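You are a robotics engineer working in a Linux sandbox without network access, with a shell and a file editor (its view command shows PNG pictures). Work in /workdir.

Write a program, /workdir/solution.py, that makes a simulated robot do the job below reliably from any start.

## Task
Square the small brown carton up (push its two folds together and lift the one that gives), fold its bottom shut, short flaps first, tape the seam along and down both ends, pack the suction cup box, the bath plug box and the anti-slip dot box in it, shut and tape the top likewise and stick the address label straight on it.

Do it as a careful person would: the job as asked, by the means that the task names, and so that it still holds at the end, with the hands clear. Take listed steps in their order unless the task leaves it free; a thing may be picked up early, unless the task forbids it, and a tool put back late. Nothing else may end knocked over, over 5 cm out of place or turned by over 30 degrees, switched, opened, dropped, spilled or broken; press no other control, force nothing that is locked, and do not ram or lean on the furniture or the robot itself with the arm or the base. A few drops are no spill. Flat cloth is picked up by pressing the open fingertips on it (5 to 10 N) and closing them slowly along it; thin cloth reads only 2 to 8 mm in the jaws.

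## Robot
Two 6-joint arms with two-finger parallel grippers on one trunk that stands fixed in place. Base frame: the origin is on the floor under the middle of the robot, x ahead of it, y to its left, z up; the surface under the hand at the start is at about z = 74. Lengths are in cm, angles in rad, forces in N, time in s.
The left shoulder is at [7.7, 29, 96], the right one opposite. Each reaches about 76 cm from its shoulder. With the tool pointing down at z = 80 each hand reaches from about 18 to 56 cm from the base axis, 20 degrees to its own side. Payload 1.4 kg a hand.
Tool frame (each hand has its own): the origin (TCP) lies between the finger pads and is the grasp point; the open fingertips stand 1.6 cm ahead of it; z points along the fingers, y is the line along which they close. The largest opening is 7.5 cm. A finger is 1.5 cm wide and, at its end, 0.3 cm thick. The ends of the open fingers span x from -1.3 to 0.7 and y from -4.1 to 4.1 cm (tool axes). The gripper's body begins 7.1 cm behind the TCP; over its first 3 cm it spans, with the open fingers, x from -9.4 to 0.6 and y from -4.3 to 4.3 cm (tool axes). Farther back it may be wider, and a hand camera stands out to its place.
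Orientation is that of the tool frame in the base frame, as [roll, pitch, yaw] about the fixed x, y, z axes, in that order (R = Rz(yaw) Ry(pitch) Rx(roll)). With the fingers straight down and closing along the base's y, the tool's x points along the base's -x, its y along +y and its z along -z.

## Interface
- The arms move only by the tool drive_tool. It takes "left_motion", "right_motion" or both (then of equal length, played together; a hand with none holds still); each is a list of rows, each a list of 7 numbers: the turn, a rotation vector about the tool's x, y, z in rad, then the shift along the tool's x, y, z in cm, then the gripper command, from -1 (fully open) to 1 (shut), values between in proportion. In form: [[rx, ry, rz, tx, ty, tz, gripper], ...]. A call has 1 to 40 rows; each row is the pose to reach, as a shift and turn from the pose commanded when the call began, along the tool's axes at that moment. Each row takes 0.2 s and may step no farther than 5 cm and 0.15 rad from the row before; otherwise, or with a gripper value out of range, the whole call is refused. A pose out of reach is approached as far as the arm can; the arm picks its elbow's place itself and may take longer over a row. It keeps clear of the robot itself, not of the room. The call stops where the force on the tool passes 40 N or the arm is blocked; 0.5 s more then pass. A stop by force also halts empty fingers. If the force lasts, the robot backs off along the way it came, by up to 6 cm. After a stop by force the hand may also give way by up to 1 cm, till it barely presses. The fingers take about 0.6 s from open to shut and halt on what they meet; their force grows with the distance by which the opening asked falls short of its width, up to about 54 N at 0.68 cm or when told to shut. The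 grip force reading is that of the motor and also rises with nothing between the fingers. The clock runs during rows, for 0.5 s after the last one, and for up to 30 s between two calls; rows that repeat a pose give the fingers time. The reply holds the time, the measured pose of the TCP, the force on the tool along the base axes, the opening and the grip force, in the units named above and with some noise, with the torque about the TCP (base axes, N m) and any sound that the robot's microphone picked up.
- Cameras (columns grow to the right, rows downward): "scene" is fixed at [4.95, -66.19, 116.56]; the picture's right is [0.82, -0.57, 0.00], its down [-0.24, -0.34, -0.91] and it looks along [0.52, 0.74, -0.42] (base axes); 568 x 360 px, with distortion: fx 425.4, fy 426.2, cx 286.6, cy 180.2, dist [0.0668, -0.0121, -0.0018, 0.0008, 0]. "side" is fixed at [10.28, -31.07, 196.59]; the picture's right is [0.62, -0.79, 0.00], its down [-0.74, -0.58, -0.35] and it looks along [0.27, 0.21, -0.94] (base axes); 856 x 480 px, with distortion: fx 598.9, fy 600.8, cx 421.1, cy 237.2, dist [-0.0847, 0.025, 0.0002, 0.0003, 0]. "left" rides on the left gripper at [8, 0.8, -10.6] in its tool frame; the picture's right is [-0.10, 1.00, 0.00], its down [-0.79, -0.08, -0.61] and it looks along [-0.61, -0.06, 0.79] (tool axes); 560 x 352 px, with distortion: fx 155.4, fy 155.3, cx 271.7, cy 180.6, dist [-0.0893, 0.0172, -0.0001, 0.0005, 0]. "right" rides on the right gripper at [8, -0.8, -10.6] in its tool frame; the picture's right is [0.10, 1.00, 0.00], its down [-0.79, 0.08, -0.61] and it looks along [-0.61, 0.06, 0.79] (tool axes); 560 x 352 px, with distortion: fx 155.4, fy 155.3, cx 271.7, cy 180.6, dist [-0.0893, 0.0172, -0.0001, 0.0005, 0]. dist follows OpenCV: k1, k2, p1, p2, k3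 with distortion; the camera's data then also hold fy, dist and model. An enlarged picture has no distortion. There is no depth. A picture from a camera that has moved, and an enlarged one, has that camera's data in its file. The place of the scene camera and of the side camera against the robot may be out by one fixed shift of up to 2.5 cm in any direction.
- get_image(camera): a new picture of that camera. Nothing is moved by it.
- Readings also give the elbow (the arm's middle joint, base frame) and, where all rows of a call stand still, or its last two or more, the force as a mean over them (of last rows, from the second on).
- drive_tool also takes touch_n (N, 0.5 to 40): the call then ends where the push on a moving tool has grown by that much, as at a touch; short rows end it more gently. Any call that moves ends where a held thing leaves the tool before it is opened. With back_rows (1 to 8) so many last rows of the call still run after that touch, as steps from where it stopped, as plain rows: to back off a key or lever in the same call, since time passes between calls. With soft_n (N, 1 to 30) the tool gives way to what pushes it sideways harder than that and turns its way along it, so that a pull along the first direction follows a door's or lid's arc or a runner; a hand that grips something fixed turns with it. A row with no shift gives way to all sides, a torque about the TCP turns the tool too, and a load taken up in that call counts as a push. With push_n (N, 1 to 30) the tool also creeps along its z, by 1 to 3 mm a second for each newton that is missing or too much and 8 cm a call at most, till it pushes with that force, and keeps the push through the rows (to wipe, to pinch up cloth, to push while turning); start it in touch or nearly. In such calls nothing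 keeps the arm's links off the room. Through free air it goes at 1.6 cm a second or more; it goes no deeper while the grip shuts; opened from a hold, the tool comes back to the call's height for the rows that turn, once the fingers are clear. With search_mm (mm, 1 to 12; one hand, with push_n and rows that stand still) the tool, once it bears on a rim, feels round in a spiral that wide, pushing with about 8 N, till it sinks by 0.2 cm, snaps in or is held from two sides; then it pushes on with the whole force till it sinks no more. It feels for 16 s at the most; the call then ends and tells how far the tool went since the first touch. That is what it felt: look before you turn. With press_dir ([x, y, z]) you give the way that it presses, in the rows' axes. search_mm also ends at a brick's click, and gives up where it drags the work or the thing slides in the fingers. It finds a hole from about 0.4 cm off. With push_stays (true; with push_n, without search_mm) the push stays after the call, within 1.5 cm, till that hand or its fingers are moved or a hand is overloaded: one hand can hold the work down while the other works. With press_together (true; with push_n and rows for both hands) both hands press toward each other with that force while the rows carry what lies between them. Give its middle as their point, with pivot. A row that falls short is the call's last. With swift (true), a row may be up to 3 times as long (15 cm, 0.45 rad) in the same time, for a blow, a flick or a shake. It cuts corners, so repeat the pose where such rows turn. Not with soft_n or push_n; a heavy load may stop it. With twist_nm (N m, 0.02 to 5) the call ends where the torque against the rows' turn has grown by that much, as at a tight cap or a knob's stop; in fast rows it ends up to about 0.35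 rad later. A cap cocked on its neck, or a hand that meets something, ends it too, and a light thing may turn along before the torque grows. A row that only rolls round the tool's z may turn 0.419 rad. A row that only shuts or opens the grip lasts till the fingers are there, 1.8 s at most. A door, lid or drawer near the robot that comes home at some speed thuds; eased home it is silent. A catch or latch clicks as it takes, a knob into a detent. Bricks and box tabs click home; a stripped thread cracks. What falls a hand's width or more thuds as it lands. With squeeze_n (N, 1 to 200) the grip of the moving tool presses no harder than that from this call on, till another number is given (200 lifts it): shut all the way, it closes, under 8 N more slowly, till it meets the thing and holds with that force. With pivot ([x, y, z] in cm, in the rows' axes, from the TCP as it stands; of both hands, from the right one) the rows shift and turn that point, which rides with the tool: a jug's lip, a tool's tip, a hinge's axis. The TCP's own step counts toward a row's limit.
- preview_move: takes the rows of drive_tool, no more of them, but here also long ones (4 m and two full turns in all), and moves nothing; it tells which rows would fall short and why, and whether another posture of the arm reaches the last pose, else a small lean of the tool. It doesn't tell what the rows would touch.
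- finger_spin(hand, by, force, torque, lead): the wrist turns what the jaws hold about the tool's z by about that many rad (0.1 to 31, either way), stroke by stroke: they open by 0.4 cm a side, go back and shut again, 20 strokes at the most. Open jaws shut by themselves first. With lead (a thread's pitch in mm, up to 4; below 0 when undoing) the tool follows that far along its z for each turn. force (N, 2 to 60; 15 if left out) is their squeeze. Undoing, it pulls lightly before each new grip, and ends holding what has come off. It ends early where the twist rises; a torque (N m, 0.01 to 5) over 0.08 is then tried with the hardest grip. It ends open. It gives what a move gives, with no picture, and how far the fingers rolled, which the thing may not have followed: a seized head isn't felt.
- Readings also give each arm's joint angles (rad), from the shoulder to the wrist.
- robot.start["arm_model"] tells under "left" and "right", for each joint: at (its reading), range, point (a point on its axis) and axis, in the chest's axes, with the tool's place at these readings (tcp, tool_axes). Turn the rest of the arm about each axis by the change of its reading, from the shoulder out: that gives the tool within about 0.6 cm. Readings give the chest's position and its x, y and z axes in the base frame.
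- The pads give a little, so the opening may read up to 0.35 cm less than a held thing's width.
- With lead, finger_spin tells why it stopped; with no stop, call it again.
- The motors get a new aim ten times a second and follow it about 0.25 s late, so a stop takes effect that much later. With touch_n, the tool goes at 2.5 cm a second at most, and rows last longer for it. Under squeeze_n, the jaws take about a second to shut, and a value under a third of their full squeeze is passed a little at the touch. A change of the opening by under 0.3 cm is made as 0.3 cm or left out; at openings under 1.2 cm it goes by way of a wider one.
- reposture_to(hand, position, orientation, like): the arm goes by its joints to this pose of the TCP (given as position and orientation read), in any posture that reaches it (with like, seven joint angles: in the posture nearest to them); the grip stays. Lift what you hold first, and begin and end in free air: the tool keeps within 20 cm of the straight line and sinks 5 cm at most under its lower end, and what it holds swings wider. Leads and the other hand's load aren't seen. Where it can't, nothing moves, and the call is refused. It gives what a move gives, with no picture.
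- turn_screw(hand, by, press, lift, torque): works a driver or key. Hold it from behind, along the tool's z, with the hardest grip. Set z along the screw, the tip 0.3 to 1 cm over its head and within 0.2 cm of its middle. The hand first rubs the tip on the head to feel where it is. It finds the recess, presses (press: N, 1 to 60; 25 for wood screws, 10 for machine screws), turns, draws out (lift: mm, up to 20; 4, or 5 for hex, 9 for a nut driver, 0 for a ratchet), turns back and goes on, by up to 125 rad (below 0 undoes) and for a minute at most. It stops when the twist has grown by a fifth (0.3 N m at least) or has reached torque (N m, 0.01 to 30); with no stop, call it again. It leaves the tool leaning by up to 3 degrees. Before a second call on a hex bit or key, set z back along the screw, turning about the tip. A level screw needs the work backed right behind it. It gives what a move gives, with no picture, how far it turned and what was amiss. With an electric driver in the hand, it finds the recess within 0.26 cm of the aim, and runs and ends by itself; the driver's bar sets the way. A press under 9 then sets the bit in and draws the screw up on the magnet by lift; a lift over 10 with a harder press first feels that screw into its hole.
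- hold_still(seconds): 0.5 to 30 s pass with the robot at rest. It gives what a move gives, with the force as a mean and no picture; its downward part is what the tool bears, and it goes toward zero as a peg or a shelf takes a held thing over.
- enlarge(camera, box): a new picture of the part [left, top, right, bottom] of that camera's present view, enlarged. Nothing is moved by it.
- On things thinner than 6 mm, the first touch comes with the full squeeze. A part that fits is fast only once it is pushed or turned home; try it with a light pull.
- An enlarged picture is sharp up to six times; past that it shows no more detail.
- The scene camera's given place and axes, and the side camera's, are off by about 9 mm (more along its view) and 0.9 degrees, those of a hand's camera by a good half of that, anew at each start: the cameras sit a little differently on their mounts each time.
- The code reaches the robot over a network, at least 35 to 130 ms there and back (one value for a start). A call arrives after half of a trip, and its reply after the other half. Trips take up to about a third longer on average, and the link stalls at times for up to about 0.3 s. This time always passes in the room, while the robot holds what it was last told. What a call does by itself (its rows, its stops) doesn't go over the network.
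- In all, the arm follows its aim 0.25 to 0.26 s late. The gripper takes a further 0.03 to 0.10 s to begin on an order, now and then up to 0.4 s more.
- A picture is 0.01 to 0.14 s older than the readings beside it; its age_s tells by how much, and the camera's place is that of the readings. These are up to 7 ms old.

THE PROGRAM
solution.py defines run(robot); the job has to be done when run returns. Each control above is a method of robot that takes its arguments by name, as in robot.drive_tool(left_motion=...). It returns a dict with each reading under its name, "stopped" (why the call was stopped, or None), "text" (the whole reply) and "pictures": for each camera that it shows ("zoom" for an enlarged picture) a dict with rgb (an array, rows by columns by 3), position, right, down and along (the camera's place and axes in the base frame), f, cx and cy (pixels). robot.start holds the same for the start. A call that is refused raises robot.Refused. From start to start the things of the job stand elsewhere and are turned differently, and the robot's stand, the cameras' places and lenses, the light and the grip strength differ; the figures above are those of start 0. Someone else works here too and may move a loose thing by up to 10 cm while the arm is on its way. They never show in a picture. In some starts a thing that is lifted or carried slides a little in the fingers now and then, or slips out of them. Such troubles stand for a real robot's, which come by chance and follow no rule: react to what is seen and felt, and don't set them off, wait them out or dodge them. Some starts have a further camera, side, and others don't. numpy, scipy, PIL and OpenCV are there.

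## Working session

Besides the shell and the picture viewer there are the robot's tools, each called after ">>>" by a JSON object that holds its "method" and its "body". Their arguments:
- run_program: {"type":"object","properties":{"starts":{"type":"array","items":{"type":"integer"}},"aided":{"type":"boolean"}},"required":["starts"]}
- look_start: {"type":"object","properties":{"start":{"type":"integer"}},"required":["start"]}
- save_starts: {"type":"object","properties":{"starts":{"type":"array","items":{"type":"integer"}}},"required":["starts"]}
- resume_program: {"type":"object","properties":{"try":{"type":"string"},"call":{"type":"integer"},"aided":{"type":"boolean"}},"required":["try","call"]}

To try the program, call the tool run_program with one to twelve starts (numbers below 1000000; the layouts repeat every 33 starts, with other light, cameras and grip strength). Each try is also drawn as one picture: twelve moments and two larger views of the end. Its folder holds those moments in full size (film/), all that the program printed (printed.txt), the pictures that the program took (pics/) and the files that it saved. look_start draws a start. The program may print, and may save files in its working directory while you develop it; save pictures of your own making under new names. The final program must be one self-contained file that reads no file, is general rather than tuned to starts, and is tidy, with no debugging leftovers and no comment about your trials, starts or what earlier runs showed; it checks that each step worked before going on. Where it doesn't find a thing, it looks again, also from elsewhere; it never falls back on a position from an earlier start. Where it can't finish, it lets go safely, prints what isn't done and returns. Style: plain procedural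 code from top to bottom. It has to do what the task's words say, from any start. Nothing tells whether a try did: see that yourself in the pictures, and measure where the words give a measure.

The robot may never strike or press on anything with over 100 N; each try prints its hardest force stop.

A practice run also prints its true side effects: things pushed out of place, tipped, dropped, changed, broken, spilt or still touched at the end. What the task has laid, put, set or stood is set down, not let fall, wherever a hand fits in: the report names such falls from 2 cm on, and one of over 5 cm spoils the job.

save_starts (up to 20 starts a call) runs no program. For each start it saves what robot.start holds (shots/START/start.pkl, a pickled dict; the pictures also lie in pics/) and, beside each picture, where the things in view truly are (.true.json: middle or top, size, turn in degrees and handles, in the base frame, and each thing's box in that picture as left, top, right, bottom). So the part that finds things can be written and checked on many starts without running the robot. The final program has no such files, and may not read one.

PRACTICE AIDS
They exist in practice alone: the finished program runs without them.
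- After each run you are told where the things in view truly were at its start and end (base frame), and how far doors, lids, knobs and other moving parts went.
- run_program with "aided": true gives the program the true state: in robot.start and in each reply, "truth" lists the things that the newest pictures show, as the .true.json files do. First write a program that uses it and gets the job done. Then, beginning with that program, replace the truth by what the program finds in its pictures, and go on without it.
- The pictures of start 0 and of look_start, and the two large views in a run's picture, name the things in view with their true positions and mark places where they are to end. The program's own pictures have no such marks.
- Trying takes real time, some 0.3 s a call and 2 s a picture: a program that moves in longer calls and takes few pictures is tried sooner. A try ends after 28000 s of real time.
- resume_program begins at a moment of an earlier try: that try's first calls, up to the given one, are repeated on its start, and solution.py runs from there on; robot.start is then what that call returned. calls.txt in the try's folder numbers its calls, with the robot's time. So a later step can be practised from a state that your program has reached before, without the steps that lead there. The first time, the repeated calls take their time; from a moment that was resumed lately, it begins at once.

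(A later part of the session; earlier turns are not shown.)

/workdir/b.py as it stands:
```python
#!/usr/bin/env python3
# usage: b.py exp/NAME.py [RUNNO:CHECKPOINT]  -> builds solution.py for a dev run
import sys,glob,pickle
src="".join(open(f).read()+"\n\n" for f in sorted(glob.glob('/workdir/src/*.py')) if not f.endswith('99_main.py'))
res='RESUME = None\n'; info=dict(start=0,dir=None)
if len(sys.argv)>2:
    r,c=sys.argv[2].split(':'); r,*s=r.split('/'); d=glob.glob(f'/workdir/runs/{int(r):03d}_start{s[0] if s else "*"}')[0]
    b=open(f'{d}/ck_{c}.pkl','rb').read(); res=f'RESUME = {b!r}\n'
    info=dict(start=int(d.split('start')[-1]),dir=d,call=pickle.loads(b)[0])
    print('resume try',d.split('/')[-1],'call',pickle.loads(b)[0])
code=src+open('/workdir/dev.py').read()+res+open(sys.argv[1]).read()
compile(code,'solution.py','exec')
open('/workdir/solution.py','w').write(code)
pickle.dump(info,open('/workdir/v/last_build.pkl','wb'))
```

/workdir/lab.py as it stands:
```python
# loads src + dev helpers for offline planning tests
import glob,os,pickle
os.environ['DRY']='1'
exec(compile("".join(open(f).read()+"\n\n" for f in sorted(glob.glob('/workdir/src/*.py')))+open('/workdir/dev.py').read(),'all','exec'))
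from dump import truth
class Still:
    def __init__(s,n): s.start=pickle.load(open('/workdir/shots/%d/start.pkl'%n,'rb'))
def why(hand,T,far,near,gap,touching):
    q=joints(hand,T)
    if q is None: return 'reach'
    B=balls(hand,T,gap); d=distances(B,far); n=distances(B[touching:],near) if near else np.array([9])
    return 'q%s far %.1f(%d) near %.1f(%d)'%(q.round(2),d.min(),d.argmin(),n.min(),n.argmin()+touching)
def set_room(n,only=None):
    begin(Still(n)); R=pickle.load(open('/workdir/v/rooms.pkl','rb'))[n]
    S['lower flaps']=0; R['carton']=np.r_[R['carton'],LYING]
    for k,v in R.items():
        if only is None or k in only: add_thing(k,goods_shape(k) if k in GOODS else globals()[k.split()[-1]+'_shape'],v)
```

```bash
cd /workdir && cat runs/069_start132/log.txt | cut -c1-220 | head -150
```

```text
! ==== 3 fold the long bottom flaps t215 ck s3 call 96
! long 1.11 (1, 50, -50) (-1, 50, 0)
  flap 10: 5 7 103 103 lag [0.5 0. ] F [8.1 7.1] [ 0.1 -0.4]
  flap 22: 13 17 103 103 lag [0.8 0.1] F [9.8 7.3] [ 0.2 -0.5]
  flap 35: 39 32 103 103 lag [-0.4 -0.1] F [9.1 7.2] [ 0.1 -0.5]
  flap 48: 56 45 103 103 lag [-0.7 -0.1] F [7.7 6.9] [ 0.2 -0.5]
  flap 60: 62 57 103 103 lag [-0.1 -0.1] F [7.4 6.6] [ 0.2 -0.5]
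  flap 72: 67 68 103 103 lag [ 0.5 -0.1] F [8.5 6.3] [ 0.2 -0.4]
  flap 84: 91 84 101 101 lag [-0.5 -0.4] F [7.5 5.6] [ 0.3 -0.4]
  flap 94: 91 91 101 101 lag [ 0.3 -0.1] F [8.1 5.4] [ 0.3 -0.4]
  flap 96: 91 91 101 101 lag [0.4 0.1] F [9.  5.5] [ 0.3 -0.3]
  pressed wall 87 |  91  91 101 101 | [ 43.4 -10.   86.6] yaw 48 tip 0
#121 see carton [43.3 -9.8] [49. 88. 52. 50. 99. 99. -0.] err [0.1 0.2] [ 0  1 -1 -2  0 -1] s88 n315 d0.07 [82, 68, 67]
! slide 1.4 [ 43. -10.  49.] [ -5.  12. -24.] [2, 3]
! shift suction cup box left spare 2.0 bonus 0.0 [ 30.  15. 119.] [ 29.  17. 210.]
#131 t266 gripped L p[30.1 14.7 77.4] e[-0.2  0.  -0.4] a0.5 F[0 1 0] g5.1
#151 see carton [38.3  2. ] [29. 87. 52. 51. 98. 98. -0.] err [0.1 0.4] [0 0 0 0 1 0] s83 n316 d0.07 [77, 77]
  slid wall 87 |  52  52  98  98 | [38.2  1.6 86.6] yaw 29 tip 0
! ==== 4 tape the bottom t290 ck s4 call 151
! places 10 [42. -8. 46.] 2.0 [ 40. -10.  46.] 2.0
! slide 1.4 [38.  2. 29.] [ 2. -8. 17.] [2, 3]
#162 see carton [40.2 -5.2] [50. 89. 52. 51. 97. 97.  0.] err [0.  0.3] [ 0  1  0  0  0 -1] s88 n297 d0.06 [82, 81]
#162 see gun [ 59.6 -46. ] [63.] s55 n42 d0.25
!! FAILED tape the bottom the gun is out of reach
#170 see carton [40.1 -5.2] [50. 89. 52. 52. 98. 98.  0.] err [-0.   0.3] [0 1 0 0 0 0] s91 n380 d0.07 [86, 60, 60, 63, 63, 71, 75, 86, 72, 28]
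#170 see gun [ 59.4 -46.1] [13.] s73 n123 d0.18
! shift gun right spare 1.8 bonus -0.2 [ 59. -46.  13.] [ 51 -45  30]
#180 t360 gripped R p[ 51.7 -50.8  76.5] e[-0.  -0.   0.1] a0.4 F[0 1 0] g2.2
#198 t384 gripped R p[ 45.4 -51.3  76.6] e[-0.1  0.1  0. ] a0.3 F[0 0 2] g2.2
! straddle (8, 30, 1) 1.20
  straddle at [ 8.71  0.03 -0.06]
#208 see carton [40.1 -5.3] [50. 88. 92. 92. 99. 97.  0.] err [0.  0.2] [0 0 1 1 2 0] s94 n248 d0.07 [86, 73, 72]
#212 see in hand [ 0.  -1.4] [0.5 0.2 0.  0.1] s67 n97 d1.46 ck ready0 call 212
#213 roll [-13.5  -5.    0.    0.    0. ] -> [-13.3   0.3  -5.2] 1 gun [0.2 0.4 0.1] box [0.2 0.2]
   #214 drive_tool heard: rip
#214 roll [-12.5  -4.8   0.    7.    0. ] -> [-12.    0.4  -4.9] 1 gun [-0.2  0.4  0.2] box [0.2 0.2]
   #215 drive_tool heard: rip
#215 roll [-12.5  -1.5   0.    3.    0. ] -> [-12.4   0.4  -1.7] 1 gun [0.  0.4 0.1] box [0.2 0.2]
#216 roll [-12.5  -0.3   0.    2.5   0. ] -> [-12.5   0.4  -0.6] 1 gun [0.1 0.4 0. ] box [0.2 0.2]
#217 roll [-12.5  -0.3   0.    2.5   1. ] -> [-12.1  -0.1   0.4] 1 gun [0.1 0.4 0.1] box [0.2 0.2]
#218 roll [-12.5  -0.3   0.    2.5   2. ] -> [-10.5  -0.6   1.3] 2 gun [0.2 0.4 0.1] box [0.2 0.2]
   #219 drive_tool heard: rip, rip, rip
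#219 roll [-3.   1.2  0.   2.  -7. ] -> [-1.4  0.2  1. ] 2 gun [0.2 0.2 0.3] box [0.2 0.2]
   #224 drive_tool heard: rip, rip, rip
#224 roll [  8.    1.2 -48.    0.   -7. ] -> [7.4 0.5 1.1] -49 gun [ 0.3  0.4 -0.3] box [0.2 0.2]
   #225 drive_tool heard: rip
#225 roll [ 11.5   1.2 -48.    0.   -4. ] -> [10.9  0.3  1.2] -49 gun [ 0.4  0.3 -0.4] box [0.2 0.2]
#226 roll [ 12.    1.2 -48.    0.   -4. ] -> [12.5  0.2 -0.3] -47 gun [ 0.5  0.4 -0.4] box [0.2 0.2]
   #228 drive_tool heard: rip
#228 roll [ 12.5  -2.  -48.   -6.   -1. ] -> [12.   0.4 -2. ] -49 gun [ 0.8  0.4 -0.3] box [0.1 0.3]
   #229 drive_tool heard: rip
#229 roll [ 12.5  -5.  -48.   -6.    0. ] -> [12.   0.1 -4.4] -48 gun [ 0.7  0.4 -0.4] box [0.1 0.3]
#230 roll [ 12.5  -5.  -48.   -6.   -2. ] -> [12.1  0.5 -5.6] -48 gun [ 0.7  0.4 -0.3] box [0.1 0.3]
#232 roll [ 13.  -5. -48.   0.   0.] -> [13.3 -0.2 -4.9] -47 gun [ 0.4  0.5 -0.5] box [0.1 0.3]
#233 roll [ 19.5  -5.  -18.    0.    0. ] -> [19.3  0.3 -5.1] -18 gun [ 0.5  0.4 -0.3] box [0.1 0.3]
   #234 drive_tool heard: snap
#234 roll [ 19.5   6.  -10.    0.    0. ] -> [19.5  0.2  6.2] -10 gun [ 0.8  0.4 -0.4] box [0.1 0.3]
#242 see carton [40.  -5.3] [50. 88. 90. 87. 99. 97.  0.] err [-0.   0.3] [ 0  1 -1 -3  3  0] s88 n224 d0.08 [80, 65, 63, 69]
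  shows tape [0.79 0.9  0.89]
LEFT []
real time 634 s, calls 242, sim 462 s
```

```bash
cd /workdir && wc -l src/*.py && cat src/00_base.py src/80_job.py src/99_main.py
```

```text
   324 src/00_base.py
   122 src/10_carton.py
   201 src/20_clear.py
   317 src/30_sight.py
   216 src/35_survey.py
   148 src/37_hold.py
   174 src/38_square.py
   145 src/40_fold.py
   196 src/50_turn.py
   230 src/60_tape.py
    98 src/65_pack.py
   124 src/70_label.py
   132 src/80_job.py
     4 src/99_main.py
  2431 total
"""Erect, tape, pack, shut and label a small carton with two arms."""
import math
import re
from itertools import product

import cv2
import numpy as np
from scipy.optimize import least_squares
from scipy.spatial.transform import Rotation

HANDS = ("left", "right")
OPEN, SHUT = -1.0, 1.0
UP = np.array([0.0, 0.0, 1.0])
S = {}  # all that is known about the robot and the room in this run


class Failed(Exception):
    """A step could not be done."""


# ---------------------------------------------------------------- geometry

def vec(*values):
    return np.array(values, float)


def unit(v):
    v = np.asarray(v, float)
    return v / np.linalg.norm(v)


def cross(a, b):
    return np.array([a[1] * b[2] - a[2] * b[1], a[2] * b[0] - a[0] * b[2], a[0] * b[1] - a[1] * b[0]])


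def wrap(angle, period=360.0):
    return (angle + period / 2) % period - period / 2


def turn(axis, degrees):
    """Rotation matrix about an axis."""
    return cv2.Rodrigues(unit(axis) * math.radians(degrees))[0]


def rotvec(R):
    return Rotation.from_matrix(R).as_rotvec()


def frame(R=None, p=(0, 0, 0)):
    T = np.eye(4)
    if R is not None:
        T[:3, :3] = R
    T[:3, 3] = p
    return T


def inv(T):
    return frame(T[:3, :3].T, -T[:3, :3].T @ T[:3, 3])


def at(T, points):
    return np.asarray(points, float) @ T[:3, :3].T + T[:3, 3]


def shifted(T, by):
    return frame(T[:3, :3], T[:3, 3] + by)


def turned(T, point, axis, degrees):
    R = turn(axis, degrees)
    return frame(R @ T[:3, :3], point + R @ (T[:3, 3] - point))


def blend(A, B, t):
    R = A[:3, :3] @ cv2.Rodrigues(rotvec(A[:3, :3].T @ B[:3, :3]) * t)[0]
    return frame(R, A[:3, 3] + t * (B[:3, 3] - A[:3, 3]))


def apart(A, B):
    """Distance in cm and angle in rad between two poses."""
    c = (np.trace(A[:3, :3].T @ B[:3, :3]) - 1) / 2
    return np.linalg.norm(A[:3, 3] - B[:3, 3]), math.acos(min(1.0, max(-1.0, c)))


def tool(point, z, x, local=(0, 0, 0)):
    """Tool pose with the fingers along z, its x axis toward x and the tool's point `local` at `point`."""
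    z = unit(z)
    x = unit(np.asarray(x, float) - z * (z @ np.asarray(x, float)))
    R = np.column_stack([x, cross(z, x), z])
    return frame(R, np.asarray(point, float) - R @ np.asarray(local, float))


# ---------------------------------------------------------------- the arms

ARM_BASE = {"left": vec(6, 30, 96), "right": vec(6, -30, 96)}
UPPER_ARM, FOREARM, WRIST_LINK, TILT_MOTOR = 26.4, 25.23, 7.4, 9.5
WRIST = vec(-4.4, 0, -16.63)
TIP = vec(0, 0, 1.6)
AS_READ = np.zeros(9)
STIFFNESS = vec(76, 76, 80, 12.5, 10.3, 10)  # N m a rad
JOINT_PLAY = np.radians([0.22, 0.7, 0.7, 0.6, 0.5, 0.45])  # by so much a joint trails its command
JOINT_LOW = vec(-2.55, -1.536, 0.035, -1.536, -1.536, -2.059)
JOINT_HIGH = vec(2.55, 2.059, 3.054, 1.536, 1.536, 2.059)


def joints(hand, T, skew=None):
    """Joint readings (heading, shoulder, elbow, pitch, side tilt, roll) for a tool pose, or None.

    An arm's skew is what its joints truly stand at beyond their readings, and the shift of its base."""
    skew = S["skew"][hand] if skew is None else skew
    w = T[:3, :3] @ WRIST + T[:3, 3] - ARM_BASE[hand] - skew[6:]
    heading = math.atan2(w[1], w[0])
    out = vec(math.cos(heading), math.sin(heading), 0)
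    side = vec(-out[1], out[0], 0)
    z = T[:3, 2]
    tilt = math.asin(min(1.0, max(-1.0, z @ side)))
    slope = math.atan2(z[2], z @ out)
    r = w @ out - 2.0 - WRIST_LINK * math.cos(slope)
    h = w[2] - WRIST_LINK * math.sin(slope)
    d = math.hypot(r, h)
    c = (d * d - UPPER_ARM ** 2 - FOREARM ** 2) / (2 * UPPER_ARM * FOREARM)
    if abs(c) > 1:
        return None
    bend = math.acos(c)
    rise = math.atan2(h, r) + math.atan2(FOREARM * math.sin(bend), UPPER_ARM + FOREARM * math.cos(bend))
    shoulder = math.pi / 2 - rise
    elbow = 1.811 - shoulder - (rise - bend)
    pitch = wrap(math.pi / 2 - shoulder - elbow - slope, 2 * math.pi)
    x0 = out * math.sin(slope) - UP * math.cos(slope)
    roll = math.atan2(T[:3, 0] @ cross(z, x0), T[:3, 0] @ x0)
    return vec(heading, shoulder, elbow, pitch, tilt, roll) - skew[:6]


def reached(hand, T):
    q = joints(hand, T)
    if q is None:
        raise Failed("a pose is out of the %s arm's reach" % hand)
    return q


def arm_chain(hand, q, skew=None):
    """Tool pose and the points shoulder, elbow, pitch joint, wrist and end of the tilt motor for joint readings."""
    skew = S["skew"][hand] if skew is None else skew
    q = q + skew[:6]
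    out = vec(math.cos(q[0]), math.sin(q[0]), 0)
    side = vec(-out[1], out[0], 0)
    slopes = (math.pi / 2 - q[1], 1.811 - q[1] - q[2], math.pi / 2 - q[1] - q[2] - q[3])
    points = [ARM_BASE[hand] + skew[6:] + 2.0 * out]
    for length, slope in zip((UPPER_ARM, FOREARM, WRIST_LINK), slopes):
        d = out * math.cos(slope) + UP * math.sin(slope)
        points.append(points[-1] + length * d)
    z = d * math.cos(q[4]) + side * math.sin(q[4])
    x0 = out * math.sin(slope) - UP * math.cos(slope)
    return tool(points[-1], z, x0 * math.cos(q[5]) + cross(z, x0) * math.sin(q[5]), WRIST), points + [points[-1] - TILT_MOTOR * x0]


def slack(hand, T):
    """How far, in rad, the arm stays from its limits at a tool pose; negative when out of reach."""
    q = joints(hand, T)
    if q is None:
        return -1.0
    return float(min((q - JOINT_LOW).min(), (JOINT_HIGH - q).min(), q[2] - 0.45, 2.9 - q[2]))


def bearing(hand, T, force, point=TIP, torque=(0, 0, 0)):
    """The pose to command so that the soft arm stands at T while its `point` pushes with `force` (N)."""
    q, load = joints(hand, T), np.zeros(6)
    if q is None:
        return T
    for i in range(6):
        U = arm_chain(hand, q + 1e-4 * np.eye(6)[i])[0]
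        spin = U[:3, :3] @ T[:3, :3].T
        load[i] = (at(U, point) - at(T, point)) @ force / 1e-2 + vec(spin[2, 1], spin[0, 2], spin[1, 0]) @ torque / 1e-4
    return arm_chain(hand, np.clip(q + load / STIFFNESS, JOINT_LOW + 0.01, JOINT_HIGH - 0.01))[0]


def note(reply):
    """Keep the readings of a reply."""
    for hand in HANDS:
        if hand + "_position" in reply:
            R = Rotation.from_euler("xyz", reply[hand + "_orientation"]).as_matrix()
            S["read"][hand] = frame(R, reply[hand + "_position"])
            q = joints(hand, S["read"][hand], AS_READ)
            S["pose"][hand] = S["read"][hand] if q is None else arm_chain(hand, q)[0]
            S["force"][hand] = np.array(reply[hand + "_ft_force"], float)
            S["gap"][hand] = float(reply[hand + "_finger_gap"])
    S["heard"] += re.findall(r"\w+", " ".join(re.findall("heard: (.*)", reply.get("text", ""))))
    return reply


def skew_for(hand, offsets, shift):
    """The skew for joint offsets in degrees; with no further shift the readings hold in the middle of the arm's work."""
    work = tool((38, ARM_BASE[hand][1] * 2 / 3, 80), -UP, (-1, 0, 0))
    skew = np.r_[np.radians(offsets), 0, 0, 0]
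    skew[6:] = work[:3, 3] - arm_chain(hand, joints(hand, work, AS_READ), skew)[0][:3, 3] + shift
    return skew


def set_skew(hand, skew):
    for kept in (S["pose"], S["aim"]):
        kept[hand] = arm_chain(hand, reached(hand, kept[hand]), skew)[0]
    S["skew"][hand] = skew


def gap_command(cm):
    return 1.0 - 2.0 * min(max(cm, 0.0), 7.5) / 7.5


def line(A, B, cm=2.5, rad=0.11, least=1):
    """Poses from A (left out) to B in even steps."""
    d, a = apart(A, B)
    n = max(least, math.ceil(d / cm - 1e-6), math.ceil(a / rad - 1e-6))
    return [blend(A, B, (i + 1) / n) for i in range(n)]


def through(start, poses, cm=2.5, rad=0.11):
    path = []
    for T in poses:
        path += line(path[-1] if path else start, T, cm, rad)
    return path


def ahead_of_friction(hand, path):
    """The poses to command for a path: each joint is led by as much as its friction makes it trail."""
    sent, last = [], joints(hand, S["aim"][hand])
    for T in path:
        q = joints(hand, T)
        if q is not None and last is not None:
            S["lead"][hand] = np.clip(S["lead"][hand] + 4 * (q - last) / JOINT_PLAY, -1, 1)
            T = arm_chain(hand, np.clip(q + S["lead"][hand] * S["play"][hand], JOINT_LOW + 0.005, JOINT_HIGH - 0.005), AS_READ)[0]
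        sent.append(T)
        last = q
    return sent


def drive(robot, paths, grips=None, **options):
    """Play lists of tool poses, one a row, given in the base frame for one hand or both."""
    S["grip"].update(grips or {})
    S["views"].clear()
    count = max(len(p) for p in paths.values())
    rows = {hand: [S["sent"][hand]] for hand in paths}
    for poses in zip(*[ahead_of_friction(hand, path + path[-1:] * (count - len(path))) for hand, path in paths.items()]):
        parts = max(len(line(rows[hand][-1], T, 4.9, 0.148)) for hand, T in zip(paths, poses))
        for hand, T in zip(paths, poses):
            rows[hand] += line(rows[hand][-1], T, 4.9, 0.148, parts)
    first = 1
    while first < len(rows[hand]):
        motions = {}
        for hand in paths:
            steps = [inv(S["sent"][hand]) @ T for T in rows[hand][first:first + 40]]
            motions[hand + "_motion"] = [[float(v) for v in (*rotvec(D[:3, :3]), *D[:3, 3], S["grip"][hand])] for D in steps]
        reply = note(robot.drive_tool(**motions, **options))
        cut_short = reply["stopped"] or "out of reach" in reply["text"]
        for hand in paths:
            S["aim"][hand] = S["pose"][hand].copy() if cut_short else paths[hand][-1]
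            S["sent"][hand] = S["read"][hand].copy() if cut_short else rows[hand][:first + 40][-1]
            S["lead"][hand] *= not cut_short
        slipped = re.search(r"row (\d+) \((\w+) hand\): the held thing left", reply["text"])
        if slipped and slipped[2] in S["held"]:
            raise Failed("the %s slipped from the fingers" % S["held"][slipped[2]]["name"])
        if slipped:
            first = min(first + int(slipped[1]), len(rows[hand]) - 1)
            parts = max(len(line(S["sent"][hand], rows[hand][first], 2.0, 0.1)) for hand in paths)
            rows = {hand: [None] + line(S["sent"][hand], rows[hand][first], 2.0, 0.1, parts) + rows[hand][first + 1:] for hand in paths}
            first = 1
        elif cut_short:
            break
        else:
            first += 40
    return reply


def move(robot, hand, *poses, cm=2.5, rad=0.11, grip=None, **options):
    path = through(S["aim"][hand], poses, cm, rad)
    return drive(robot, {hand: path}, None if grip is None else {hand: grip}, **options)


def move_both(robot, left, right, cm=2.5, rad=0.11, **options):
    """Take both hands through their lists of poses in step."""
    paths = {hand: [S["aim"][hand]] for hand in HANDS}
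    for goals in zip(left, right):
        count = max(len(line(paths[hand][-1], T, cm, rad)) for hand, T in zip(HANDS, goals))
        for hand, T in zip(HANDS, goals):
            paths[hand] += line(paths[hand][-1], T, cm, rad, count)
    return drive(robot, {hand: path[1:] for hand, path in paths.items()}, **options)


def settle(robot, hand, T, within=0.2):
    """Bring a hand to a pose nearby, and make up for what its readings say it falls short."""
    aim = T
    for _ in range(3):
        move(robot, hand, aim, cm=1.5)
        miss = T[:3, 3] - S["pose"][hand][:3, 3]
        if np.abs(miss).max() < within:
            break
        aim = shifted(aim, np.clip(0.7 * miss, -0.5, 0.5))


def set_grip(robot, hand, value, rows=3, **options):
    return drive(robot, {hand: [S["aim"][hand]] * rows}, {hand: value}, **options)


def wait(robot, seconds):
    note(robot.hold_still(seconds=seconds))


def joint_path(hand, A, B, cm=4.0, rad=0.14):
    """Poses from A to B along a straight line in joint space."""
    a, b = reached(hand, A), reached(hand, B)
    n = 1
    while True:
        path = [arm_chain(hand, a + (b - a) * (i + 1) / n)[0] for i in range(n)]
        steps = np.array([apart(P, Q) for P, Q in zip([A] + path, path)])
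        worst = max(steps[:, 0].max() / cm, steps[:, 1].max() / rad)
        if worst <= 1:
            return path
        n = max(n + 1, int(n * worst))


def begin(robot):
    S.clear()
    S.update(read={}, pose={}, force={}, gap={}, load={}, held={}, things={}, cameras={}, views={}, heard=[], grip=dict.fromkeys(HANDS, OPEN), skew=dict.fromkeys(HANDS, AS_READ))
    note(robot.start)
    S.update(aim=dict(S["pose"]), sent=dict(S["read"]), lead={hand: np.zeros(6) for hand in HANDS}, play=dict.fromkeys(HANDS, JOINT_PLAY))
# ---------------------------------------------------------------- the job
# Each kind of work on the standing carton has a function that tells how much room there is to spare for it.

BEST_PLACE = vec(42, -8, 46)  # x, y and turn of a standing carton that both arms reach most easily


def short_flap_room(C, theta):
    return plan_short_flaps(C, theta)[0] + 0.3


def closing_room(C, theta):
    spare = taping_room(C, theta)
    return spare if spare < 0 else min(spare, plan_long_flaps(C, theta)[0] + 0.3)


def packing_room(C, _):
    return plan_stowing(C)[0]


PACKING_NEEDS = [packing_room, short_flap_room, closing_room]


def work_places(needs):
    """The best few places for the standing carton, with a liking each that grows with the count of coming needs met."""
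    theta, others, found = np.clip(carton()[1], 86, 110), fixtures("table"), []
    places = [vec(*place) for place in product(range(32, 57, 2), range(-22, 29, 2), range(4, 71, 6))]
    places.sort(key=lambda place: np.linalg.norm((place - BEST_PLACE) / vec(1, 1.5, 3)))
    for count in range(len(needs), 0, -1):
        fitting = []
        for place in places:
            if len(fitting) < 10 and over_table(place) > 8.5 and all(np.abs((place - known) / vec(1, 1, 3)).sum() > 3 for known, liking in fitting if liking > 2 * count - 1.4):
                C = resting(place, STANDING, theta)
                spare = min(1.0, (over_table(place) - 8) / 3, (carton_clearance(C, theta, others) - 1) / 2)
                for need in needs[:count][::-1]:
                    spare = min(spare, need(C, theta)) if spare > 0.1 else 0
                fitting += [(place, 2 * (count - 1 + spare))] * int(spare > 0.1)
        found += fitting
    log("! places", len(found), *["%s %.1f" % f for f in sorted(found, key=lambda pair: -pair[1])[:2]])  #DEV
    return sorted(found, key=lambda pair: -pair[1])


def make_workable(robot, needs):
    """Stand the carton where the first of its coming needs is met, and if possible the others."""
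    look(robot, "carton")
    for least in (0, -0.2, -0.3, -0.3):
        C, theta = carton()
        if C[2, 2] > 0.5 and over_table(C[:3, 3]) > 6 and needs[0](C, theta) > least:
            return
        places = work_places(needs)
        if not places:
            raise Failed("there is no place for the carton")
        (slide_carton if C[2, 2] > 0.5 and numbers_of("carton")[LONG_FLAPS].max() > 33 else carry_by_flap)(robot, places)
    raise Failed("the carton does not stand within reach")


def shut_short_flaps(robot):
    make_workable(robot, [short_flap_room, closing_room])
    fold_short_flaps(robot)


def shut_long_flaps(robot):
    make_workable(robot, [closing_room])
    fold_long_flaps(robot)


def tape(robot):
    if "right" not in S["held"]:
        make_workable(robot, [taping_room])
        fetch_gun(robot)
    tape_seam(robot)


def lay_down(robot):
    """Lay the carton on its side once its bottom is taped."""
    if not S["lower flaps"]:
        S["lower flaps"], numbers_of("carton")[THETA:] = 90, (180 - carton()[1], 0, 0, 0, 0, UPSIDE_DOWN)
    look(robot, "carton")
    if carton()[0][2, 2] < -0.5:
        topple_carton(robot, work_places(PACKING_NEEDS))
    if carton()[0][2, 2] < -0.5:
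        raise Failed("the carton fell back")


def clear_hands(robot):
    for hand in HANDS:
        free_hand(robot, hand)


def steps():
    """The job's steps: what each does, its function and that function's arguments."""
    def shutting(end):
        return [("fold the short %s flaps" % end, shut_short_flaps), ("fold the long %s flaps" % end, shut_long_flaps), ("tape the %s" % end, tape)]

    return [("find the things", survey), ("square the carton up", square_up), *shutting("bottom"), ("turn the carton over", lay_down),
            *[("pack the %s" % name, pack_box, name) for name in PACKING], *shutting("top"),
            ("put the tape gun back", return_gun), ("take the label", take_label), ("stick the label on", stick_label), ("take the hands clear", clear_hands)]


def free_hand(robot, hand):
    if hand in S["held"] and lost(hand):
        release(robot, hand, 7.5)
    withdraw(robot, hand)
    if hand in S["held"]:
        set_down(robot, hand, S["held"][hand]["numbers"])
    park(robot, hand, standing(other(hand)))


def recover(robot):
    """Get the hands empty and clear after a step went wrong, and see how that left the carton."""
    for action in (lambda: free_hand(robot, "right"), lambda: free_hand(robot, "left"), lambda: look(robot, "carton", carton_guesses())):
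        try:
            action()
        except (Failed, robot.Refused) as trouble:
            print("Could not get clear: %s." % trouble)
            log("!! recover", trouble)  #DEV


def carry_out(robot, todo):
    """Do the steps in turn, each with a few tries; gives those that are left."""
    for done, (title, step, *arguments) in enumerate(todo):
        begin_step(robot, title)  #DEV
        for _ in range(4):
            try:
                step(robot, *arguments)
                break
            except (Failed, robot.Refused) as trouble:
                print("Could not %s: %s." % (title, trouble))
                log("!! FAILED", title, trouble)  #DEV
                recover(robot)
        else:
            return todo[done:]
    return []
def run(robot):
    begin(robot)
    left_over = carry_out(robot, steps())
    print("Not done: %s." % "; ".join(step[0] for step in left_over) if left_over else "The carton is packed, taped and labelled.")
```

```bash
cd /workdir && export OMP_NUM_THREADS=1 && cat exp/all.py && ./b.py exp/all.py && timeout 200 python plan.py 0 | tail -5; (nohup python plan.py 3,4,6,7,8,10,11,12,13,14,15,16,17,18,19,21,22,24,25,26,27,28,30,31 > sweep13.txt 2>&1 &)
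```

```text
def experiment(robot):
    left = carry_out(robot, steps()[S.get("step", 0):])
    log("LEFT", [s[0] for s in left][:1])
0 OK t680 cpu 31 pinch 2 pass 6 gun 2
```

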